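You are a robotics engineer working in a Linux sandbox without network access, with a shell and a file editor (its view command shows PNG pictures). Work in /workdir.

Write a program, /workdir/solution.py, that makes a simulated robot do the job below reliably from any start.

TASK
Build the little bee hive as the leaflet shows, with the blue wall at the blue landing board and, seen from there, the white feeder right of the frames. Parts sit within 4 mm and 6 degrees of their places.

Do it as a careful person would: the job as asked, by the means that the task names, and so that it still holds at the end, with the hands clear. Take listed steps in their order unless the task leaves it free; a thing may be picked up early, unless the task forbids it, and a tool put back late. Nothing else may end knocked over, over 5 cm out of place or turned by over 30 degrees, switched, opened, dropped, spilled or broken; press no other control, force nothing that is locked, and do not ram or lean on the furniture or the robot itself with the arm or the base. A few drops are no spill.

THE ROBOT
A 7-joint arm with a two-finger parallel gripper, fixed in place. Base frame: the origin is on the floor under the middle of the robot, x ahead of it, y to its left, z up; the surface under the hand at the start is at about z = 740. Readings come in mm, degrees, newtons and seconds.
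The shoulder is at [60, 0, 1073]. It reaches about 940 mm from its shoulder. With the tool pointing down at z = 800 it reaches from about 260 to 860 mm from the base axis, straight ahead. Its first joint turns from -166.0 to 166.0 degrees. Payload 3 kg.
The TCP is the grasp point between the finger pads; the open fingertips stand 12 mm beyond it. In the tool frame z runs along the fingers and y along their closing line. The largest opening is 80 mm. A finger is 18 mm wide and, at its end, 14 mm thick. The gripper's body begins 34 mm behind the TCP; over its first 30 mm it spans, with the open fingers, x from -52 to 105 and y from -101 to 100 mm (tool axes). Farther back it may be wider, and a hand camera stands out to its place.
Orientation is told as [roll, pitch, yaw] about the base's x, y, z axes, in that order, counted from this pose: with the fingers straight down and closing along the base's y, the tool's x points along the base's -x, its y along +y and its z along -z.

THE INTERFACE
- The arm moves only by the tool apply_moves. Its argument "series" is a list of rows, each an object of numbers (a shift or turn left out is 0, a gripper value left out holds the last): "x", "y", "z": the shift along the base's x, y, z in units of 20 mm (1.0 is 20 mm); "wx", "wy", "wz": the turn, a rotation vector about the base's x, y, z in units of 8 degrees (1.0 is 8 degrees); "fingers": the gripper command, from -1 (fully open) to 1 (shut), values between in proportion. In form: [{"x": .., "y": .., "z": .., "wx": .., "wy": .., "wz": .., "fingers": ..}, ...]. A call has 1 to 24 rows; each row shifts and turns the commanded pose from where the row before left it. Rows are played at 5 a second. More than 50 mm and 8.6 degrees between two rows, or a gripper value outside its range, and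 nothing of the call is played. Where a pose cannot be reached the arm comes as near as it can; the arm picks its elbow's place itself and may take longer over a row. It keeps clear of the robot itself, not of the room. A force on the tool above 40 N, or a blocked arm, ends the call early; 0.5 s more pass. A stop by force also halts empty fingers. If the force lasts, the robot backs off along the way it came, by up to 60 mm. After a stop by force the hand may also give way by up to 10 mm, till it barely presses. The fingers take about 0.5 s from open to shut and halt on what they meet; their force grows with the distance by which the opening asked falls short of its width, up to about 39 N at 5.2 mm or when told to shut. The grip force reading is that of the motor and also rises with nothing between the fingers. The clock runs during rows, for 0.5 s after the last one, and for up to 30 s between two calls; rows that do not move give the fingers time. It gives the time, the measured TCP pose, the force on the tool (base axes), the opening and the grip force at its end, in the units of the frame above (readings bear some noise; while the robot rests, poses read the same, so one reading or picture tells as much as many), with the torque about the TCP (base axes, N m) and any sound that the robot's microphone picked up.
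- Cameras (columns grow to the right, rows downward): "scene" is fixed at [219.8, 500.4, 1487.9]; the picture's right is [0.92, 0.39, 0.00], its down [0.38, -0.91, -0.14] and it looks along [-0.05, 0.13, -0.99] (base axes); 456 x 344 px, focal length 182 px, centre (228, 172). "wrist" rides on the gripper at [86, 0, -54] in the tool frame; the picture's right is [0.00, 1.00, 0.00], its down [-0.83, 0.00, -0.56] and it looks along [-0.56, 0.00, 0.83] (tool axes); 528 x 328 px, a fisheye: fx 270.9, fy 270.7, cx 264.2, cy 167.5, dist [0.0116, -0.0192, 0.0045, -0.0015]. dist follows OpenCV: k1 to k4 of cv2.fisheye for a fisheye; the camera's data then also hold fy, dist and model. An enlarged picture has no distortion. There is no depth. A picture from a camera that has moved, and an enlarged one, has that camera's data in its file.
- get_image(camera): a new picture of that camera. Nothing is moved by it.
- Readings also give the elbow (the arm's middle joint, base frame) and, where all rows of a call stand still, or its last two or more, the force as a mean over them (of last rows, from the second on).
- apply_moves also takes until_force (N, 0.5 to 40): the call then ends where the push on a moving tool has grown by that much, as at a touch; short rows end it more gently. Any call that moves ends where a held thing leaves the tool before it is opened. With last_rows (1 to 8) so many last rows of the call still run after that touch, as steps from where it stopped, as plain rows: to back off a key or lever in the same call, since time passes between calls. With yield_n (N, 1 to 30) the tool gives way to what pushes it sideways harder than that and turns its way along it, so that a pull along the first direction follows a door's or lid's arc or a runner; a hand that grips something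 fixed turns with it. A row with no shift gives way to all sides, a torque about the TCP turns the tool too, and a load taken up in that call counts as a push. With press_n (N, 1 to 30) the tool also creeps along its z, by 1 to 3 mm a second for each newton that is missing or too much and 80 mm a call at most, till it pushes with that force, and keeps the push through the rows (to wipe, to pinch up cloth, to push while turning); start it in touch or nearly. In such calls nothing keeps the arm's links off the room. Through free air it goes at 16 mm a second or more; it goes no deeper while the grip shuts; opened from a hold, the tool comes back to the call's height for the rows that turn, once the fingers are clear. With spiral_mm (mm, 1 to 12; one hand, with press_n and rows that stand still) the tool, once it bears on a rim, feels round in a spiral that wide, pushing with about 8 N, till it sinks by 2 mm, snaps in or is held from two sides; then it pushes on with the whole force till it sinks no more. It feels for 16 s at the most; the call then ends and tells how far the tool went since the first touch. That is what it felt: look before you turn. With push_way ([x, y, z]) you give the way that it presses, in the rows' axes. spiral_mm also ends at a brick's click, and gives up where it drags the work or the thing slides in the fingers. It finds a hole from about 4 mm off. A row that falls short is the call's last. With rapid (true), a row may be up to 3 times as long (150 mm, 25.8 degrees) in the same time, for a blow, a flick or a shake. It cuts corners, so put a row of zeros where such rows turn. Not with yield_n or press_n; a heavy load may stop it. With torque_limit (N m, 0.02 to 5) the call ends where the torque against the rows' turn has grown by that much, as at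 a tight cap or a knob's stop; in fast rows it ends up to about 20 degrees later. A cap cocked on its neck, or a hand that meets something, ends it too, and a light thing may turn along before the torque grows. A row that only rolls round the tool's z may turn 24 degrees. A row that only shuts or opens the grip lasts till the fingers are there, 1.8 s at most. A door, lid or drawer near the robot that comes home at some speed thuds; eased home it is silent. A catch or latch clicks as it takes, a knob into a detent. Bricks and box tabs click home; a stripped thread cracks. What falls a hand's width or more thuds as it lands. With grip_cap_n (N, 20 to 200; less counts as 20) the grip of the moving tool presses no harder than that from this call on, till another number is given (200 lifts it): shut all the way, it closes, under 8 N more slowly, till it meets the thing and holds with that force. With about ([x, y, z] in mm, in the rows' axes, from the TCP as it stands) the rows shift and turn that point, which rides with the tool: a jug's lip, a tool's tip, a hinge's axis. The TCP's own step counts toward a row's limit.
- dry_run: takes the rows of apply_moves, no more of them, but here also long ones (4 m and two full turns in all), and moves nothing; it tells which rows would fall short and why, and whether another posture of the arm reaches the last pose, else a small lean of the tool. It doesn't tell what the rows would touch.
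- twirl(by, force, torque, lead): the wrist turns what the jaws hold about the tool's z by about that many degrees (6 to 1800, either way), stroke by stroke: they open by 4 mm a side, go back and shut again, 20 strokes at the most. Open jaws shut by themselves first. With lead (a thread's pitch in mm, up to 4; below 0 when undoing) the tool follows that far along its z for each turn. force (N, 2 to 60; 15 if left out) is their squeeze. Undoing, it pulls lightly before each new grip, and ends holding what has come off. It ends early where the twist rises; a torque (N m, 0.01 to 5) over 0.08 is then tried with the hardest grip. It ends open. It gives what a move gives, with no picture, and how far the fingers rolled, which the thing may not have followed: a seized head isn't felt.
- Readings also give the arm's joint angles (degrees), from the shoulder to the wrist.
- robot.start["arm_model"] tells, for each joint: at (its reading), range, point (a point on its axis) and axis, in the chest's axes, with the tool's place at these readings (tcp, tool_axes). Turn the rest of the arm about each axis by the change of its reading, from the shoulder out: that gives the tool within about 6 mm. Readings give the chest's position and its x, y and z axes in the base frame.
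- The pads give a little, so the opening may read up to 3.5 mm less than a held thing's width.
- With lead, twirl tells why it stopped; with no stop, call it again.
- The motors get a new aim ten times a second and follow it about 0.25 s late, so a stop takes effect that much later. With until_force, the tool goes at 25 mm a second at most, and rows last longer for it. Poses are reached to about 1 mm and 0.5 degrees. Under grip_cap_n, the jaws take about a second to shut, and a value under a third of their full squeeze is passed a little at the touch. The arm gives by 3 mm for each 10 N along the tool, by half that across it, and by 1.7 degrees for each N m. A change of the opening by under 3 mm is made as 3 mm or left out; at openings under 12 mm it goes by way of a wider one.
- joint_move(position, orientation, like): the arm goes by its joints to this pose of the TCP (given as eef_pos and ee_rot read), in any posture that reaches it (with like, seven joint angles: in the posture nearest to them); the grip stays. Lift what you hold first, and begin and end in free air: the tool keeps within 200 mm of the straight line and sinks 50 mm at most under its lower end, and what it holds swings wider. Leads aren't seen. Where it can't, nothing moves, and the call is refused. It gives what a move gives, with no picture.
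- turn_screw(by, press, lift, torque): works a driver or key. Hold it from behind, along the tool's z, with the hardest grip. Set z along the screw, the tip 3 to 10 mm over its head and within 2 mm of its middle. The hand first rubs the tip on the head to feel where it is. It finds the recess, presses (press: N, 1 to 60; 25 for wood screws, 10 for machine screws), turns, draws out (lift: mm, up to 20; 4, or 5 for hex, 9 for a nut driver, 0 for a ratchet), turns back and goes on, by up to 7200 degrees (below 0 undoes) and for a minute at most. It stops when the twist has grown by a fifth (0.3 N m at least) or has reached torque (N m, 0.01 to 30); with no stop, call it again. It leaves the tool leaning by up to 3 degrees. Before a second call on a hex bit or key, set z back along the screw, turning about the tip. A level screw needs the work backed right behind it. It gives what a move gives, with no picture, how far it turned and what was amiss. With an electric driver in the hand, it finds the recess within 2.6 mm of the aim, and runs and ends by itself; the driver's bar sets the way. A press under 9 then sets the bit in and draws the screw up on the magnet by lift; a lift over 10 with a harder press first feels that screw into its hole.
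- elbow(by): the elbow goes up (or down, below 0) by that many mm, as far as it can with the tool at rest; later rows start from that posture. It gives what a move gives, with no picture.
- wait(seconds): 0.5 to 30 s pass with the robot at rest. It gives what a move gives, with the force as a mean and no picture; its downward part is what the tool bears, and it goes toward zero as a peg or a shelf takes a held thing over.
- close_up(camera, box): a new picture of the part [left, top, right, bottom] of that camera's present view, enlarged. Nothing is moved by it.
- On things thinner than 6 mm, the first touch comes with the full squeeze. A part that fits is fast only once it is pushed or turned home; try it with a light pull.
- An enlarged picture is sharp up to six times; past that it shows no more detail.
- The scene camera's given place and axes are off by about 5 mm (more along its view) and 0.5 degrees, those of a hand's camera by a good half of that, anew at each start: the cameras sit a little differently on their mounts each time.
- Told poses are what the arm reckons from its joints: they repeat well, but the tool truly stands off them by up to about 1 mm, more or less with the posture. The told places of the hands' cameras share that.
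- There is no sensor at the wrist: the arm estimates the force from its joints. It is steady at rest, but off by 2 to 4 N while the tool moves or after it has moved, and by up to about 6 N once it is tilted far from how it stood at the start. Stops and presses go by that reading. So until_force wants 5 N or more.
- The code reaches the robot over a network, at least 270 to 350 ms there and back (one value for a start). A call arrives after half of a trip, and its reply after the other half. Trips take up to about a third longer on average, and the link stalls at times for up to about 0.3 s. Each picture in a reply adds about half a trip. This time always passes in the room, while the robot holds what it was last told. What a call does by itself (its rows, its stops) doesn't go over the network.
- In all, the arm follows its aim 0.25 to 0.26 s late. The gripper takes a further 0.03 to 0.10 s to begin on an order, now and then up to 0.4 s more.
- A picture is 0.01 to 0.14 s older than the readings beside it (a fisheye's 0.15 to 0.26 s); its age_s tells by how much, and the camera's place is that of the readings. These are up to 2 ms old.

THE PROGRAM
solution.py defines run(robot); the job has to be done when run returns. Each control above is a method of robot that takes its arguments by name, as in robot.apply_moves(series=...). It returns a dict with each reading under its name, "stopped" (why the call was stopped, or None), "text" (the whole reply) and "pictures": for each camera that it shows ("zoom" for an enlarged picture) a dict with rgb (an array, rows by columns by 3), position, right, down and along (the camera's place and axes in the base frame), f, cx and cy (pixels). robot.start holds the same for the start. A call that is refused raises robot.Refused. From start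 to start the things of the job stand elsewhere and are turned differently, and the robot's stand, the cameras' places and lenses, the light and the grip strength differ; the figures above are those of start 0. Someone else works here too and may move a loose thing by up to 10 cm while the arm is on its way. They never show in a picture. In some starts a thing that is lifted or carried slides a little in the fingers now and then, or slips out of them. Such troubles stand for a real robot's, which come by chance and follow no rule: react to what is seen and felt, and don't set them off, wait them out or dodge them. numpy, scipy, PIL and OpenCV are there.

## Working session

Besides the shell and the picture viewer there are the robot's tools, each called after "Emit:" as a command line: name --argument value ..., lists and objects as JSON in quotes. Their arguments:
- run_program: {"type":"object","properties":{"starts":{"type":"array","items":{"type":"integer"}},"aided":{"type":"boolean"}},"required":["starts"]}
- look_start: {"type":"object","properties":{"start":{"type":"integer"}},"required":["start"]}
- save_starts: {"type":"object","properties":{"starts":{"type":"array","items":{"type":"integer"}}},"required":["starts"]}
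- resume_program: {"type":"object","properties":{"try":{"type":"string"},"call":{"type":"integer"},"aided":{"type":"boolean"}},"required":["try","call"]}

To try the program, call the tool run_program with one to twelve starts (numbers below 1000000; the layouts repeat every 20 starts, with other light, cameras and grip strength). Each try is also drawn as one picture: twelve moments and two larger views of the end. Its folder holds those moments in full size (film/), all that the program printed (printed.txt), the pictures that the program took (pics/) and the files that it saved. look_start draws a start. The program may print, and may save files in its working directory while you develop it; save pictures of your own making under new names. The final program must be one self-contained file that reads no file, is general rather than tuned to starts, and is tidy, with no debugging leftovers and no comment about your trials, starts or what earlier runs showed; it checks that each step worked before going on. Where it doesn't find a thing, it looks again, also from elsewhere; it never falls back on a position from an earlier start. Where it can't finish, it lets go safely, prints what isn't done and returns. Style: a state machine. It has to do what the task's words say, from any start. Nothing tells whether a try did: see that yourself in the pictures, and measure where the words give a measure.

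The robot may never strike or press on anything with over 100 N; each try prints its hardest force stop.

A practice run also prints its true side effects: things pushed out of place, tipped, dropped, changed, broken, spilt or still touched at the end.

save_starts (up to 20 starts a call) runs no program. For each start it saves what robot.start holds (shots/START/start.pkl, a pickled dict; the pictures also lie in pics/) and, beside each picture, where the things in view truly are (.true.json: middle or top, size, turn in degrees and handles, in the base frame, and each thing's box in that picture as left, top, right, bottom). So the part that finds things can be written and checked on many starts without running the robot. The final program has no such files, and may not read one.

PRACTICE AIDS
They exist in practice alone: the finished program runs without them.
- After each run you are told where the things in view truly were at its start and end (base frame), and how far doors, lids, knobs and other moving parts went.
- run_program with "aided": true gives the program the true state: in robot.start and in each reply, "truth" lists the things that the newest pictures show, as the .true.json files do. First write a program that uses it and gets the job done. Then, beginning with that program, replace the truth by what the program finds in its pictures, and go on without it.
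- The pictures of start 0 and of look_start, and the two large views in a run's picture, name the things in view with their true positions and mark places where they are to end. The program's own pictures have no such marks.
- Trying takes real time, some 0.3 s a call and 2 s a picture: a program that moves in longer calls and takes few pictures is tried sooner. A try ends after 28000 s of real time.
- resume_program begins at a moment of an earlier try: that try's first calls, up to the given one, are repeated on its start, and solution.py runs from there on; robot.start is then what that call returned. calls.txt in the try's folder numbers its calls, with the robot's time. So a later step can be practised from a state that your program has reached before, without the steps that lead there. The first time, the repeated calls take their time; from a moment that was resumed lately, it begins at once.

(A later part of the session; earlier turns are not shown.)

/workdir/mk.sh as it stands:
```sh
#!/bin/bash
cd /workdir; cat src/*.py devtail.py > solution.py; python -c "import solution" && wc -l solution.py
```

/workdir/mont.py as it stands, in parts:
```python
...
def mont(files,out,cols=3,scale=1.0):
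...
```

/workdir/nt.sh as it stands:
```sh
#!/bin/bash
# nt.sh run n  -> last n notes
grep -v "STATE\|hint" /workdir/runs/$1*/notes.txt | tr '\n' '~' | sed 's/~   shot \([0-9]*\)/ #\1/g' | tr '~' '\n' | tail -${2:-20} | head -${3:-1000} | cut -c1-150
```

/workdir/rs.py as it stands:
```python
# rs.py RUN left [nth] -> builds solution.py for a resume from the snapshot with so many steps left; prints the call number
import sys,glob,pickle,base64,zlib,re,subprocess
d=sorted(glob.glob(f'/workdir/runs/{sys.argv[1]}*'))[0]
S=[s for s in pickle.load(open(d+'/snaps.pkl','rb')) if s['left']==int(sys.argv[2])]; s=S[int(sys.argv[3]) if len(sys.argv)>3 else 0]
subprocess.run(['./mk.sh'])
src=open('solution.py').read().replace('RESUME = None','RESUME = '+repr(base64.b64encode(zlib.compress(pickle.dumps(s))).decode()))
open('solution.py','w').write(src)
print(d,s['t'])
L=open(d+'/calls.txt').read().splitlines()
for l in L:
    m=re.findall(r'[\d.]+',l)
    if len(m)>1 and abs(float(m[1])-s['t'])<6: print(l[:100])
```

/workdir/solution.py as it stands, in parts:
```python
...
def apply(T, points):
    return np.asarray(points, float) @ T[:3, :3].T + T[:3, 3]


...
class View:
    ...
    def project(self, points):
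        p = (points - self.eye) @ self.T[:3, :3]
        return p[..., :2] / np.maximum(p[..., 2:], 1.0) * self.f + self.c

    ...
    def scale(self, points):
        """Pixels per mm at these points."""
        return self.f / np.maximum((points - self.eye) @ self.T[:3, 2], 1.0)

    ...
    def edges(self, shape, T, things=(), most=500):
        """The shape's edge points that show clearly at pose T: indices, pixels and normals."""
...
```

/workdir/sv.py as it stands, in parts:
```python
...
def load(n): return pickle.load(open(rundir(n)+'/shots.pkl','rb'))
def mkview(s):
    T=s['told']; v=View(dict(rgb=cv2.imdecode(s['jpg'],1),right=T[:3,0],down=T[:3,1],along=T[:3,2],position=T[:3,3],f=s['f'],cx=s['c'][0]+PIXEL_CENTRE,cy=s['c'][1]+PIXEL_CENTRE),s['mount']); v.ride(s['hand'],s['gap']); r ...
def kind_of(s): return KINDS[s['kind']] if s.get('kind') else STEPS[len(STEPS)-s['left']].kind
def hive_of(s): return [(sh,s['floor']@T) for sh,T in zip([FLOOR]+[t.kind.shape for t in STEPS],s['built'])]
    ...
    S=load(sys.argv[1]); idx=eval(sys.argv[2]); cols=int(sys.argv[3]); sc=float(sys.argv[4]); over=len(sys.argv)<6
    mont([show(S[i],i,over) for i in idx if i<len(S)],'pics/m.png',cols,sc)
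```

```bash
        arm, step, building = self.arm, self.step, self.plan.purpose == BUILD
        views = [arm.shoot()]
        self.sight_held(views)
        if building and self.sight_hive(views) > 10:
            return self.reroute
        hand = self.goal @ inv(self.held)
        if self.sideways:
            back = shifted(hand, -50 * self.goal[:3, :3] @ step.way + 12 * UP)
            arm.follow([shifted(back, 60 * UP), back], 20.0)
            return self.push_in
        arm.follow([shifted(hand, (step.depth + 22) * UP)], 20.0)
        views.append(arm.shoot())
        self.sight_held(views)
        if building and self.sight_hive(views[1:]) > 10:
            return self.reroute
        return self.enter

    def reroute(self):
        """Plans the way anew, as the hive has been moved."""
        print("The hive has moved.")
        planner = self.bench.planner(self.kinematics, self.part)
        place = planner.place(self.step, self.plan.pick.grip.width, self.held, self.seats)
        if not place:
            raise Trouble("its place is out of reach with this grip")
        self.plan = self.plan._replace(place=place)
        self.rise(planner.skyline + 55)
        return self.carry

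    def push_in(self):
        """Slides the block over the floor board into the entrance."""
        arm, step, seat = self.arm, self.step, self.goal
        hop = HOPS[self.misses % 3]
        hand, way = shifted(seat @ inv(self.held), seat[:3, :2] @ hop), seat[:3, :3] @ step.way
        before = shifted(hand, -(step.depth + 6) * way)
        arm.follow([shifted(before, 8 * UP)], 20.0)
        arm.settle(shifted(before, 8 * UP))
        arm.glide(shifted(before, -4 * UP), 1.0, until_force=5)
        level = (arm.hand[2, 3] - hand[2, 3] + 1.0) * UP
        arm.settle(shifted(before, level))
        arm.glide(shifted(hand, level + 2.5 * way), 1.5, until_force=7)
        short = (hand[:3, 3] - arm.hand[:3, 3]) @ way
        note("pushed", level[2], short, arm.reading["stopped"], arm.reading["ft_force"])
        self.check_hold()
        if short < 3.5:
            return self.release
        self.misses += 1
        arm.follow([shifted(before, level + 6 * UP)], 7.0)
        if self.misses % 3 == 0:
            arm.follow(self.plan.place.route.path[1:-1])
            raise Trouble("it does not go in")
        return self.push_in

    def enter(self):
        """Feels the part into the mouth of its seat, after each miss a little to another side."""
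        arm, step, goal, drop = self.arm, self.step, self.goal, self.plan.place.drop
        hop = HOPS[self.misses % len(HOPS)] if self.plan.purpose == BUILD or self.misses % 2 else (0, 0)
        self.aim = shifted(goal @ inv(self.held), goal[:3, :2] @ hop + drop * UP)
        depth = step.depth - drop
        arm.settle(shifted(self.aim, (depth + 20) * UP))
        stopped = depth > 12 and arm.glide(shifted(self.aim, (depth - 9) * UP), 2.5, until_force=7)
        note("entry", hop, stopped, arm.hand[2, 3] - self.aim[2, 3], arm.reading["ft_force"], arm.reading["torque"])
        self.check_hold()
        swung = step.kind in WALLS and self.plan.purpose == BUILD and self.sight_held([arm.shoot()]) > 5
        if not stopped and not swung:
            return self.lower
        self.misses += 1
        arm.follow([shifted(self.aim, (depth + 30) * UP)], 7.0)
        if swung or self.misses % 4 == 0:
            raise Trouble("it does not go in")
        return self.align

    def lower(self):
        """Lowers the part till it bears on its seat."""
        arm, aim = self.arm, self.aim
        arm.glide(shifted(aim, 4 * UP), 4.0, until_force=12)
        note("slide", arm.reading["stopped"], arm.hand[2, 3] - aim[2, 3], arm.reading["ft_force"], arm.reading["torque"])
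        stopped = arm.glide(shifted(aim, -(0 if self.plan.place.drop else 12) * UP), 1.0, until_force=7)
        note("seat", stopped, arm.hand[2, 3] - aim[2, 3], arm.reading["ft_force"], arm.reading["torque"])
        self.check_hold()
        if self.plan.purpose == BUILD and arm.hand[2, 3] - aim[2, 3] > max(self.step.depth / 2, 14):
            self.misses += 1
            arm.follow([shifted(aim, (self.step.depth + 30) * UP)], 10.0)
            raise Trouble("it does not go home")
        return self.release

    def release(self):
        arm, width, path = self.arm, self.plan.pick.grip.width, self.plan.place.route.path
        planner = self.bench.planner(self.kinematics, self.part)
        arm.open_to(planner.opening(arm.hand, width, (20, 14, 9, 6), 0.7) or width + 3.5)
        self.part.T, self.held = self.goal, None
        arm.follow([shifted(arm.hand, path[1][:3, 3] - path[0][:3, 3])], 12.0)
        arm.follow([shifted(arm.hand, (path[-2][2, 3] - arm.hand[2, 3]) * UP)])
        arm.open_to(80)
        return self.verify if self.plan.purpose == BUILD else self.choose

    # ---- checking it

    def seated(self, T):
        """The seat in which a part at pose T sits, or None."""
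        kind = self.step.kind
        for seat in self.seats:
            D = inv(seat) @ T
            turn = np.linalg.norm(turn_between(seat, T)) if kind.period else tilt_of(D)
            if np.linalg.norm(apply(D, kind.shape.centre) - kind.shape.centre) < 3.2 and turn < 4.5:
                return seat
        return None

    def verify(self):
        """Checks in a picture that the part sits in its seat."""
        bench, part = self.bench, self.part
        views = [self.arm.shoot()]
        self.sight_hive(views)
        part.T = self.goal
        T = refine(views, part.kind, part.T, bench.things(part), lift=1.5)
        rating = belief(views, part.kind, T, bench.things(part))
        note("verify", bench.shows_hive(views), rating, (inv(part.T) @ T)[:3, 3], yaw_of(inv(part.T) @ T))
        if bench.shows_hive(views) and rating > SURE and self.seated(T) is not None:
            return self.advance
        return self.search

    def advance(self):
        bench, part = self.bench, self.part
        bench.loose.remove(part)
        bench.add(part.kind.shape, inv(bench.floor) @ part.T)
        self.part, self.troubles, self.misses = None, 0, 0
        self.todo.pop(0)
        return self.choose if self.todo else self.finish

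    # ---- when things go wrong

    def recover(self):
        bench = self.bench
        if bench.ground is None:
            return self.find_floor if self.troubles < PATIENCE else self.give_up
        if self.held is not None and self.holding():
            return self.put_back
        if self.held is not None:
            self.part.T, self.held = self.arm.hand @ self.held, None
            note("dropped from", self.part.T[:3, 3], "rest", self.origin[:3, 3])
        self.rise(bench.skyline(self.part) + 55)
        return self.search if self.part else self.choose

    def put_back(self):
        """Takes the held part back to where it came from, to be taken anew."""
        self.plan = Plan(SET_DOWN, self.plan.pick, Place(0, self.origin, 0, self.plan.pick.route))
        self.rise(self.bench.skyline(self.part) + 55)
        return self.carry

    def search(self):
        """Looks from several sides for the part, which may lie anyhow, and at what stands around it."""
        bench, part = self.bench, self.part
        last = np.r_[apply(part.T, part.kind.shape.centre)[:2], TABLE + 60]
        self.arm.open_to(80)
        for place, radius in [(last, 170), (last, 300), *((place + 40 * UP, 220) for place in self.places())]:
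            views = self.pictures(place, 4, radius)
            rating, T = bench.seek(views, part, place, radius + 40)
            note("seek", rating, *([] if T is None else [T[:3, 3], yaw_of(T), tilt_of(T)]))
            if rating > SURE:
                break
        else:
            bench.loose.remove(part)
            self.part = None
            raise Trouble("it is not to be seen")
        part.T = T
        self.sight_hive(views)
        seat = self.seated(T)
        if seat is not None:
            part.T = seat
            return self.advance
        part.fallen = True
        bench.review(views, part)
        self.troubles += 0.5
        return self.choose

    # ---- ends

    def finish(self):
        self.rise(self.bench.skyline() + 80)
        print("The hive is built.")

    def give_up(self):
        """Sets down what is held, clears the hand and tells what is left to do."""
        if self.held is not None:
            self.arm.glide(shifted(self.arm.hand, -300 * UP), 5.0, until_force=8)
        self.arm.open_to(self.arm.gap + 12)
        self.held = None
        self.rise(self.bench.skyline() + 80)
        print("Not done:", ", ".join(step.kind.name for step in self.todo))


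def run(robot):
    Builder(robot).run()
EOF
cat >> src/h_bench.py <<'EOF'

    def seek(self, views, part, centre, span):
        """The likeliest pose of a lost part, as (belief, pose): as it was, standing elsewhere, or lying anyhow."""
        kind, things = part.kind, self.things(part)
        guesses = [part.T] + [T for _, T in locate(views, kind, centre, span, things, 2)]
        fits = [refine(views, kind, T, things, (6, 4, 3, 2), 3, 3) for T in guesses]
        rated = [(belief(views, kind, T, things), T) for T in fits]
        if max(rating for rating, _ in rated) < 0.62:
            rated.append(hunt(views, kind, centre, span, things))
        return max(rated, key=lambda r: r[0])

    def review(self, views, but):
        """Fits the other loose parts anew, as far as the pictures show them."""
        for part in self.loose:
            T, rating = self.sight_part(views, part.kind, part.T, part)
            if part is not but and rating > 0.55:
                part.T = T

    def berths(self, part):
        """Poses at which a part may be set down."""
        kind = part.kind
        turns = (0, 90, 180, 270) if kind.period != 180 else (0, 180)
        return [home @ pose(yaw=turn) for other, home in self.homes if other is kind for turn in turns]
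EOF
python - <<'EOF'
s=open('/workdir/devtail.py').read()
s=s.replace("racks=[(s.solids, T) for s, T in B.bench.racks], ground=B.bench.ground.solids))","homes=[(k.name, T) for k, T in B.bench.homes], ground=B.bench.ground.solids))")
s=s.replace("B.bench.racks = [(Shape(so, step=6.0), T) for so, T in s['racks']];","B.bench.homes = [(kinds[n], T) for n, T in s.get('homes', s['loose'])]; B.bench.racks = racks(B.bench.homes);")
s=s.replace("left=len(B.todo), floor=B.bench.floor, held=B.held,","left=len(B.todo), floor=B.bench.floor, held=B.held, kind=B.part and B.part.kind.name,")
s=s.replace("        B.find_floor = B.choose\n","        B.find_floor = B.choose\n        if 'experiment' in globals(): B.run = lambda: experiment(B)\n")
open('/workdir/devtail.py','w').write(s)
EOF
sed -i "s/^def kind_of(s): .*/def kind_of(s): return KINDS[s['kind']] if s.get('kind') else STEPS[len(STEPS)-s['left']].kind/" sv.py
cat > x_drop.py <<'EOF'


def experiment(B):
    rng = np.random.default_rng(SEED); steps = list(B.todo); arm = B.arm
    note("STATE", "x")
    for kind in [POST_KIND, WALLS[rng.integers(3)], (FRAME_KIND, FRAME_KIND, FEEDER_KIND)[rng.integers(3)], BLOCK_KIND, PLUG_KIND]:
        if not B.bench.of(kind): continue
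        step = next(s for s in steps if s.kind is kind); B.todo = steps[steps.index(step) if False else [s is step for s in steps].index(True):]
        parts = B.bench.of(kind); B.part = part = parts[rng.integers(len(parts))]; B.plan = B.direct_plan(part)
        if not B.plan: continue
        note("STATE", "approach")
        if B.approach() != B.grasp or B.grasp() != B.lift: continue
        hand, clear, top = B.plan.pick.route.path; k = rng.uniform(0.05, 0.9)
        arm.follow([shifted(arm.hand, 20 * UP)], 7.0); arm.follow([clear], 25.0)
        rows = [dict(r) for r in arm.rows(clear, top, 12.0, 7.0)]; rows[int(k * len(rows))]["fingers"] = 1 - (B.plan.pick.grip.width + 5) / 40
        arm.play(rows); arm.robot.wait(seconds=1.5); B.held = None
        part.T = between(clear, top, k) @ inv(B.plan.pick.grip.hand)
        note("STATE", "search"); arm.open_to(80)
        last = np.r_[apply(part.T, part.kind.shape.centre)[:2], TABLE + 60]
        views = B.pictures(last, 4, 170); t = time.process_time()
        rating, T = B.bench.seek(views, part, last, 210)
        print(kind.name, round(k, 2), _fmt(rating), *([] if T is None else [_fmt(apply(T, kind.shape.centre)), _fmt(tilt_of(T))]), round(time.process_time() - t))
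        if rating > 0.45: part.T = T
        else: B.bench.loose.remove(part)
        SHOTS[-1]['found'] = T; B.part = None
EOF
python rs.py 012_start0 17; (echo "SEED=1"; cat x_drop.py) >> solution.py
```

```text
1857 solution.py
/workdir/runs/012_start0 97.5
33 92.4 s joint_move
34 92.7 s close_up
35 97.5 s joint_move
36 97.9 s close_up
37 102.5 s joint_move
38 102.9 s dry_run
```

Emit:
resume_program --try "012_start0" --call 36

```text
start 0: the program ran to its end; ended at 340 s after 125 calls; force stops 0; side effects: none; picture: runs/013_start0/film.png
truly, at the start (base frame, mm): hive floor board middle [274.0, 540.0, 752.0], turned 91.0 degrees; corner post middle [210.0, 693.0, 807.0], turned 0.0 degrees; corner post middle [270.0, 693.0, 807.0], turned 90.0 degrees; corner post middle [330.0, 693.0, 807.0], turned 0.0 degrees; corner post middle [390.0, 693.0, 807.0], turned 90.0 degrees; end wall middle [20.0, 384.0, 798.0], turned 0.0 degrees; end wall middle [20.0, 430.0, 798.0], turned 0.0 degrees; notched wall middle [20.0, 476.0, 798.0], turned 0.0 degrees; entrance wall middle [20.0, 522.0, 798.0], turned 0.0 degrees; comb frame middle [-84.0, 653.0, 796.0], turned 0.0 degrees; comb frame middle [-37.0, 653.0, 796.0], turned 0.0 degrees; comb frame middle [10.0, 653.0, 796.0], turned 0.0 degrees; comb frame middle [57.0, 653.0, 796.0], turned 0.0 degrees; syrup feeder middle [104.0, 653.0, 798.0], turned 0.0 degrees; entrance block middle [432.0, 463.0, 752.0], turned 56.0 degrees; crown board middle [607.0, 436.0, 751.0], turned -4.0 degrees
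truly, at the end (base frame, mm): hive floor board middle [274.0, 540.0, 752.0], turned 91.0 degrees; corner post middle [210.0, 693.0, 807.0], turned 0.0 degrees; corner post middle [270.0, 693.0, 807.0], turned 90.0 degrees; corner post middle [351.0, 777.0, 753.0], turned 116.0 degrees; corner post middle [390.0, 693.0, 807.0], turned 90.0 degrees; end wall middle [20.0, 384.0, 798.0], turned 0.0 degrees; end wall middle [20.0, 430.0, 798.0], turned 0.0 degrees; notched wall middle [19.0, 473.0, 799.0], turned 0.0 degrees; entrance wall middle [20.0, 522.0, 798.0], turned 0.0 degrees; comb frame middle [-84.0, 651.0, 796.0], turned -9.0 degrees; comb frame middle [-33.0, 653.0, 796.0], turned -4.0 degrees; comb frame middle [10.0, 653.0, 796.0], turned 0.0 degrees; comb frame middle [57.0, 653.0, 796.0], turned 0.0 degrees; syrup feeder middle [104.0, 653.0, 798.0], turned 0.0 degrees; entrance block middle [417.0, 474.0, 752.0], turned 19.0 degrees; crown board middle [607.0, 436.0, 751.0], turned -4.0 degrees
post 0.17 0.76 [352.2,779.13,752.03] 90.59 20
notched wall 0.86 0.79 [19.81,474.99,798.92] 3.54 5
frame 0.32 0.77 [-83.58,652.19,795.46] 0.26 2
entrance block 0.41 0.68 [421.59,466.51,751.61] 0.63 2
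plug 0.75 0.7 [534.72,466.64,761.68] 178.09 15
t=339 cpu=47 shots=30
```

```bash
cd /workdir; export OMP_NUM_THREADS=1; cat > dv.py <<'EOF'
# dv.py RUN... : the search pictures with the pose found
from sv import *
ims=[]
for run in sys.argv[1:]:
    S=load(run)
    for i,s in enumerate(S):
        if 'found' in s:
            T=s['found']; sh=kind_of(s).shape
            for n,q in enumerate((S[i-3],S[i-2],S[i-1])):
                v=mkview(q); c=apply(T if T is not None else s['part'],sh.centre); u=v.project(c); h=v.scale(c)*max(sh.radius*1.3,60); size=200; k=size/2/h
                M=np.array([[k,0,size/2-k*u[0]],[0,k,size/2-k*u[1]]]); im=cv2.warpAffine(np.ascontiguousarray(v.rgb[:,:,::-1]),M,(size,size),flags=cv2.INTER_CUBIC)
                if T is not None and n:
                    for p in v.edges(sh,T,hive_of(q),most=70)[1]@M[:,:2].T+M[:,2]: cv2.circle(im,(int(p[0]*16),int(p[1]*16)),10,(0,255,255),-1,cv2.LINE_AA,4)
                cv2.putText(im,f"{run[:3]} {i}",(2,12),0,0.42,(255,0,255),1); ims.append(im)
mont(ims,'pics/m.png',6,1.0)
EOF
python dv.py 013; python rs.py 012_start6 17; (echo "SEED=2"; cat x_drop.py) >> solution.py
```

```text
1857 solution.py
/workdir/runs/012_start6 135.2
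57 131.1 s joint_move
58 131.3 s close_up
59 135.2 s joint_move
60 135.5 s close_up
61 139.7 s joint_move
62 140.0 s dry_run
```

View /workdir/pics/m.png

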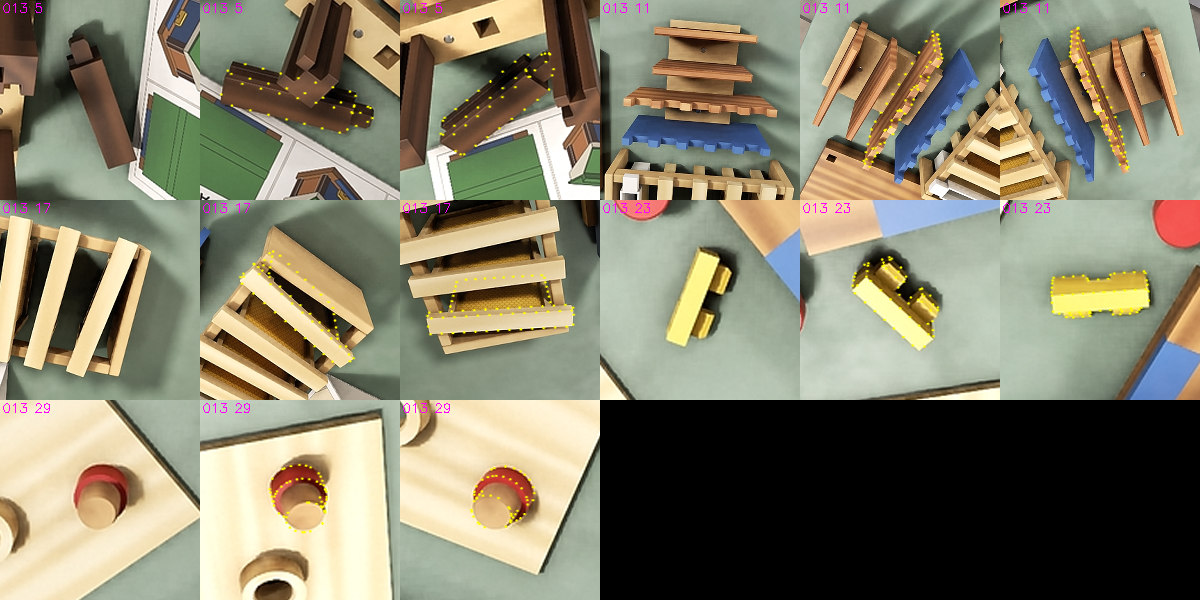

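```bash
cd /workdir; ./mk.sh
```

```text
1857 solution.py
```

Emit:
run_program --starts '[21,23,25,32]'

```text
start 21: the program ran to its end; ended at 996 s after 561 calls; force stops 0; side effects: none; picture: runs/014_start21/film.png
truly, at the start (base frame, mm): hive floor board middle [415.0, -302.0, 752.0], turned -88.0 degrees; corner post middle [593.0, -210.0, 807.0], turned -90.0 degrees; corner post middle [593.0, -270.0, 807.0], turned 0.0 degrees; corner post middle [593.0, -330.0, 807.0], turned -90.0 degrees; corner post middle [593.0, -390.0, 807.0], turned 0.0 degrees; end wall middle [284.0, -20.0, 798.0], turned -90.0 degrees; end wall middle [330.0, -20.0, 798.0], turned -90.0 degrees; notched wall middle [376.0, -20.0, 798.0], turned -90.0 degrees; entrance wall middle [422.0, -20.0, 798.0], turned -90.0 degrees; comb frame middle [553.0, 84.0, 796.0], turned -90.0 degrees; comb frame middle [553.0, 37.0, 796.0], turned -90.0 degrees; comb frame middle [553.0, -10.0, 796.0], turned -90.0 degrees; comb frame middle [553.0, -57.0, 796.0], turned -90.0 degrees; syrup feeder middle [553.0, -104.0, 798.0], turned -90.0 degrees; entrance block middle [268.0, -378.0, 752.0], turned -131.0 degrees; crown board middle [368.0, -623.0, 751.0], turned -87.0 degrees
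truly, at the end (base frame, mm): hive floor board middle [415.0, -302.0, 752.0], turned -88.0 degrees; corner post middle [367.0, -404.0, 807.0], turned -178.0 degrees; corner post middle [499.0, -399.0, 807.0], turned -88.0 degrees; corner post middle [361.0, -203.0, 807.0], turned 92.0 degrees; end wall middle [433.0, -401.0, 816.0], turned 2.0 degrees; comb frame middle [432.0, -337.0, 823.0], turned -88.0 degrees; comb frame middle [431.0, -301.0, 823.0], turned 92.0 degrees; crown board middle [430.0, -302.0, 880.0], turned -88.0 degrees; cork bung middle [398.0, -107.0, 755.0], turned -49.0 degrees; hive roof middle [578.0, -629.0, 785.0], turned -88.0 degrees
plug: the arm found no way there
plug: the arm found no way there
plug: the arm found no way there
plug: the arm found no way there
plug: the arm found no way there
plug: the arm found no way there
plug: the arm found no way there
plug: the arm found no way there
plug: the arm found no way there
Not done: plug, roof
t=996 cpu=108 shots=111

start 23: the program ran to its end; ended at 807 s after 353 calls; force stops 0; side effects: none; picture: runs/014_start23/film.png
truly, at the start (base frame, mm): hive floor board middle [443.0, -332.0, 752.0], turned -87.0 degrees; corner post middle [593.0, -260.0, 807.0], turned -90.0 degrees; corner post middle [593.0, -320.0, 807.0], turned 0.0 degrees; corner post middle [593.0, -380.0, 807.0], turned -90.0 degrees; corner post middle [593.0, -440.0, 807.0], turned 0.0 degrees; end wall middle [284.0, -70.0, 798.0], turned -90.0 degrees; end wall middle [330.0, -70.0, 798.0], turned -90.0 degrees; notched wall middle [376.0, -70.0, 798.0], turned -90.0 degrees; entrance wall middle [422.0, -70.0, 798.0], turned -90.0 degrees; comb frame middle [553.0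, 34.0, 796.0], turned -90.0 degrees; comb frame middle [553.0, -13.0, 796.0], turned -90.0 degrees; comb frame middle [553.0, -60.0, 796.0], turned -90.0 degrees; comb frame middle [553.0, -107.0, 796.0], turned -90.0 degrees; syrup feeder middle [553.0, -154.0, 798.0], turned -90.0 degrees; entrance block middle [262.0, -294.0, 752.0], turned 85.0 degrees; crown board middle [387.0, -628.0, 751.0], turned -102.0 degrees
truly, at the end (base frame, mm): hive floor board middle [443.0, -332.0, 752.0], turned -87.0 degrees; corner post middle [593.0, -260.0, 807.0], turned -90.0 degrees; corner post middle [593.0, -320.0, 807.0], turned 0.0 degrees; corner post middle [593.0, -380.0, 807.0], turned -90.0 degrees; corner post middle [593.0, -440.0, 807.0], turned 0.0 degrees; end wall middle [284.0, -70.0, 798.0], turned -90.0 degrees; end wall middle [330.0, -70.0, 798.0], turned -90.0 degrees; notched wall middle [376.0, -70.0, 798.0], turned -90.0 degrees; entrance wall middle [422.0, -70.0, 798.0], turned -90.0 degrees; comb frame middle [553.0, 34.0, 796.0], turned -90.0 degrees; comb frame middle [553.0, -13.0, 796.0], turned -90.0 degrees; comb frame middle [553.0, -60.0, 796.0], turned -90.0 degrees; comb frame middle [553.0, -107.0, 796.0], turned -90.0 degrees; syrup feeder middle [553.0, -154.0, 798.0], turned -90.0 degrees; entrance block middle [262.0, -294.0, 752.0], turned 85.0 degrees; crown board middle [387.0, -628.0, 751.0], turned -102.0 degrees
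post: the arm found no way there
post: the arm found no way there
post: the arm found no way there
post: the arm found no way there
post: the arm found no way there
post: the arm found no way there
Not done: post, post, post, post, notched wall, end wall, end wall, blue wall, entrance block, frame, frame, frame, frame, feeder, crown board, plug, roof
t=807 cpu=190 shots=167

start 25: the program ran to its end; ended at 1330 s after 724 calls; force stops 0; side effects: none; picture: runs/014_start25/film.png
truly, at the start (base frame, mm): hive floor board middle [354.0, 455.0, 752.0], turned -2.0 degrees; corner post middle [260.0, 643.0, 807.0], turned 0.0 degrees; corner post middle [320.0, 643.0, 807.0], turned 90.0 degrees; corner post middle [380.0, 643.0, 807.0], turned 0.0 degrees; corner post middle [440.0, 643.0, 807.0], turned 90.0 degrees; end wall middle [70.0, 334.0, 798.0], turned 0.0 degrees; end wall middle [70.0, 380.0, 798.0], turned 0.0 degrees; notched wall middle [70.0, 426.0, 798.0], turned 0.0 degrees; entrance wall middle [70.0, 472.0, 798.0], turned 0.0 degrees; comb frame middle [-34.0, 603.0, 796.0], turned 0.0 degrees; comb frame middle [13.0, 603.0, 796.0], turned 0.0 degrees; comb frame middle [60.0, 603.0, 796.0], turned 0.0 degrees; comb frame middle [107.0, 603.0, 796.0], turned 0.0 degrees; syrup feeder middle [214.0, 689.0, 784.0], turned -180.0 degrees; entrance block middle [282.0, 314.0, 752.0], turned -3.0 degrees; crown board middle [670.0, 395.0, 751.0], turned -1.0 degrees
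truly, at the end (base frame, mm): hive floor board middle [354.0, 455.0, 752.0], turned -2.0 degrees; corner post middle [453.0, 401.0, 807.0], turned -92.0 degrees; corner post middle [252.0, 407.0, 807.0], turned 178.0 degrees; entrance wall middle [352.0, 404.0, 816.0], turned 178.0 degrees; entrance block middle [352.0, 399.0, 776.0], turned -2.0 degrees; hive roof middle [355.0, 470.0, 903.0], turned -1.0 degrees
post: it does not go in
post: the arm found no way there
roof: the hive is not where it was
The hive is built.
t=1330 cpu=150 shots=163

start 32: the program ran to its end; ended at 1204 s after 691 calls; force stops 0; side effects: none; picture: runs/014_start32/film.png
truly, at the start (base frame, mm): hive floor board middle [327.0, 606.0, 752.0], turned 0.0 degrees; corner post middle [210.0, 743.0, 807.0], turned 0.0 degrees; corner post middle [270.0, 743.0, 807.0], turned 90.0 degrees; corner post middle [330.0, 743.0, 807.0], turned 0.0 degrees; corner post middle [390.0, 743.0, 807.0], turned 90.0 degrees; end wall middle [20.0, 434.0, 798.0], turned 0.0 degrees; end wall middle [20.0, 480.0, 798.0], turned 0.0 degrees; notched wall middle [20.0, 526.0, 798.0], turned 0.0 degrees; entrance wall middle [20.0, 572.0, 798.0], turned 0.0 degrees; comb frame middle [-84.0, 703.0, 796.0], turned 0.0 degrees; comb frame middle [-37.0, 703.0, 796.0], turned 0.0 degrees; comb frame middle [10.0, 703.0, 796.0], turned 0.0 degrees; comb frame middle [57.0, 703.0, 796.0], turned 0.0 degrees; syrup feeder middle [104.0, 703.0, 798.0], turned 0.0 degrees; entrance block middle [331.0, 450.0, 752.0], turned 2.0 degrees; crown board middle [598.0, 470.0, 751.0], turned 4.0 degrees
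truly, at the end (base frame, mm): hive floor board middle [326.0, 606.0, 752.0], turned 0.0 degrees; corner post middle [226.0, 688.0, 807.0], turned 90.0 degrees; corner post middle [426.0, 555.0, 807.0], turned -90.0 degrees; corner post middle [225.0, 556.0, 807.0], turned 180.0 degrees; end wall middle [226.0, 622.0, 816.0], turned 90.0 degrees; entrance wall middle [325.0, 556.0, 816.0], turned 180.0 degrees; entrance block middle [325.0, 550.0, 776.0], turned 0.0 degrees; hive roof middle [328.0, 621.0, 903.0], turned 180.0 degrees
post: it does not go in
The hive is built.
t=1203 cpu=107 shots=140
```

```bash
cd /workdir; ./nt.sh 014_start21 16 | cut -c1-130; echo; grep -c examined runs/014_start23/notes.txt; grep "examined" runs/014_start23/notes.txt | cut -c1-70 | awk '{print $3,$4}' | cut -c1-5 | sort | uniq -c; ./nt.sh 014_start23 400 | grep -v examined | head -14;  echo; ./nt.sh 014_start25 1000 | grep -B12 -A16 "does not go in" | cut -c1-130; echo;  ./nt.sh 014_start25 22;  echo; ./nt.sh 014_start32 1000 | grep -B12 -A3 "does not go in" | cut -c1-130
```

```text
950 seek 0.85 [430.42,-302.24,869.07] 91.78 0.07
950 hive 0. 0.73 [0.77,-0.01] 0.06
950 plan plug build 3.39 0. [0.,0.,30.] 0. 0. #109
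962 there 0.85 [0.37,0.56,-0.] 0. #110
965 there 0.82 [-0.42,0.12,-0.] 0.
975 gap False 30.6 [0.58,0.2] [4.5,-1.,-1.8]
981 PRINT plug: the arm found no way there
981 PRINT plug: the arm found no way there
981 PRINT plug: the arm found no way there
981 PRINT plug: the arm found no way there
981 PRINT plug: the arm found no way there
981 PRINT plug: the arm found no way there
981 PRINT plug: the arm found no way there
981 PRINT plug: the arm found no way there
981 PRINT plug: the arm found no way there
996 PRINT Not done: plug, roof

22
      1 blue 
     10 crown
     10 notch
      1 roof 
1 floor 0.8 [440.54,-330.61] #0 #1 #2 #3 #4 #5 #6
27 cal 0.54 [-1.43,-0.48,11.92] 0.96 [0.91,0.91,0.81,0.82] [443.37,-331.76] -87.37 #7 #8
68 PRINT post: the arm found no way there
70 floor 0.8 [440.42,-330.78] #14 #15 #16 #17 #18 #19 #20
96 cal 0.9 [-1.58,-0.65,11.82] 0.94 [0.79,0.91,0.81,0.81] [443.34,-331.66] -87.36 #21 #22 #23 #24 #25 #26 #27 #28 #29
206 PRINT post: the arm found no way there #44 #45
215 floor 0.1 [498.53,-46.95] #46
218 floor 0.78 [443.53,-331.51] #47 #48 #49 #50 #51 #52 #53
245 cal 0.91 [-1.24,-0.88,11.93] 0.94 [0.8,0.91,0.81,0.82] [443.44,-331.6] -87.35 #54 #55 #56 #57 #58 #59 #60
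348 PRINT post: the arm found no way there #74 #75 #76
361 floor 0.78 [443.92,-331.83] #77 #78 #79 #80 #81 #82 #83
389 cal 0.91 [-1.57,-0.7,11.8] 0.95 [0.88,0.91,0.81,0.82] [443.46,-331.67] -87.34 #84 #85 #86 #87 #88 #89 #90
492 PRINT post: the arm found no way there #104 #105
502 floor 0.1 [495.15,-51.87] #106

292 hive 0. 0.93 [-0.05,-0.13] -0.01
300 entry [2.,0.] True 17.9 [0.9,0.,1.9] [0.02,0.22,-0.11] #45
302 held 0.86 [0.91,2.58,-1.68] 0.98
302 hive 0. 0.93 [-0.29,-0.1] -0. #46
304 held 0.87 [0.93,2.79,-1.64] 0.96
304 hive 0. 0.93 [0.3,0.23] 0.01
312 entry [-2.,0.] True 16.9 [0.5,0.4,0.4] [-0.08,0.21,-0.06] #47
314 held 0.88 [0.99,2.44,-1.61] 1.05
314 hive 0. 0.93 [-0.24,-0.15] -0.06 #48
317 held 0.89 [0.97,2.59,-1.58] 1.02
317 hive 0. 0.92 [0.26,0.01] 0.09
325 entry [0.,2.] True 18. [1.3,2.1,0.7] [-0.07,0.26,0.03]
327 PRINT post: it does not go in
332 PRINT post: the arm found no way there
332 dropped from [410.28,491.08,945.5] rest [319.94,643.22,764.] #49 #50 #51 #52
348 seek 0.8 [416.94,490.22,781.9] -31.61 19.
348 hive 0. 0.85 [0.01,0.56] -0.02
348 plan post build 0. 0. [0.,0.,92.] 0. 0. #53
375 there 0.8 [-0.29,-0.22,-0.06] -0.08 #54
378 there 0.82 [0.16,-0.19,-0.07] -0.12
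388 gap False 26.1 [0.75,0.42] [1.2,0.,1.2] #55
397 held 0.87 [0.63,2.19,-1.33] 1.14
397 hive 0. 0.89 [0.12,-0.25] 0.03 #56
400 held 0.87 [0.72,2.26,-1.27] 1.04
400 hive 0. 0.86 [-0.28,-0.39] 0.05
408 entry [0.,-2.] False 9.7 [3.1,0.9,4.] [0.22,-0.09,-0.17]
409 slide None 3.9 [4.4,1.6,1.6] [0.18,0.15,-0.11]
412 seat True -0.4 [1.,0.2,3.7] [0.16,0.02,-0.03] #57
419 hive 0. 0.85 [0.07,0.22] -0.17

1226 entry [0.,0.] False 6.1 [1.,-0.1,1.5] [0.26,0.19,-0.1]
1227 slide None 4.3 [-0.3,0.4,1.8] [0.2,0.1,0.07]
1230 seat True 0.3 [0.7,-0.6,0.6] [0.13,0.22,-0.05] #149
1236 hive 0. 0.83 [0.33,0.03] -0.03
1236 verify True 0.78 [0.36,-0.02,-0.27] -0.
1236 plan roof build 3.07 0.04 [15.,0.,85.5] 28. 0. #150
1246 there 0.83 [-0.86,-0.2,-0.] -0.11 #151
1249 there 0.76 [0.17,-0.14,-0.] -0.01
1259 gap False 21.9 [0.66,0.39] [1.6,2.1,0.8] #152
1272 held 0.92 [1.39,-0.52,-1.07] 0.19 #153
1274 held 0.92 [1.38,-0.53,-1.06] 0.2
1282 entry [0.,0.] False 16.5 [0.9,-1.5,-1.5] [0.3,0.05,-0.19]
1284 slide None 3.7 [2.2,-1.,-2.5] [0.17,0.12,-0.21]
1286 seat True -0.7 [2.3,0.,-0.7] [-0.03,0.1,-0.09] #154
1292 verify False 0.82 [0.5,-0.44,-1.8] 0.27 #155 #156 #157 #158
1308 seek 0.8 [355.14,470.1,857.55] -0.91 0.14
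1308 hive 0. 0.48 [0.55,-0.45] -0.22
1308 hive 125. 0.48 [0.55,-0.45] -0.22
1308 PRINT roof: the hive is not where it was #159 #160 #161 #162
1330 seek 0.77 [354.93,469.77,858.1] -0.87 0.48
1330 hive 0. 0.51 [0.79,-0.12] -0.26
1330 PRINT The hive is built.

274 hive 0. 0.75 [0.21,0.14] 0.02
282 entry [2.,0.] True 17.7 [-0.8,0.6,0.3] [-0.04,-0.21,0.04] #42
284 held 0.67 [1.42,0.15,0.15] 1.19
284 hive 0. 0.75 [-0.01,-0.01] -0.03 #43
286 held 0.67 [1.45,0.12,0.17] 1.29
286 hive 0. 0.74 [0.07,0.1] 0.01
294 entry [-2.,0.] True 17.9 [-0.5,0.6,1.9] [-0.12,-0.16,0.] #44
296 held 0.67 [1.44,0.09,0.16] 1.42
296 hive 0. 0.75 [-0.06,-0.16] 0.03 #45
298 held 0.67 [1.49,0.04,0.18] 1.53
298 hive 0. 0.76 [-0.12,0.23] -0.02
306 entry [0.,2.] True 15.7 [-1.7,1.7,0.] [-0.03,0.04,0.09]
308 PRINT post: it does not go in #46
315 held 0.69 [1.87,-0.3,0.31] 1.55 #47
318 held 0.66 [1.88,-0.23,0.29] 1.55
326 entry [0.,0.] False 9.1 [-0.2,-0.6,1.2] [0.,-0.15,0.03]
```

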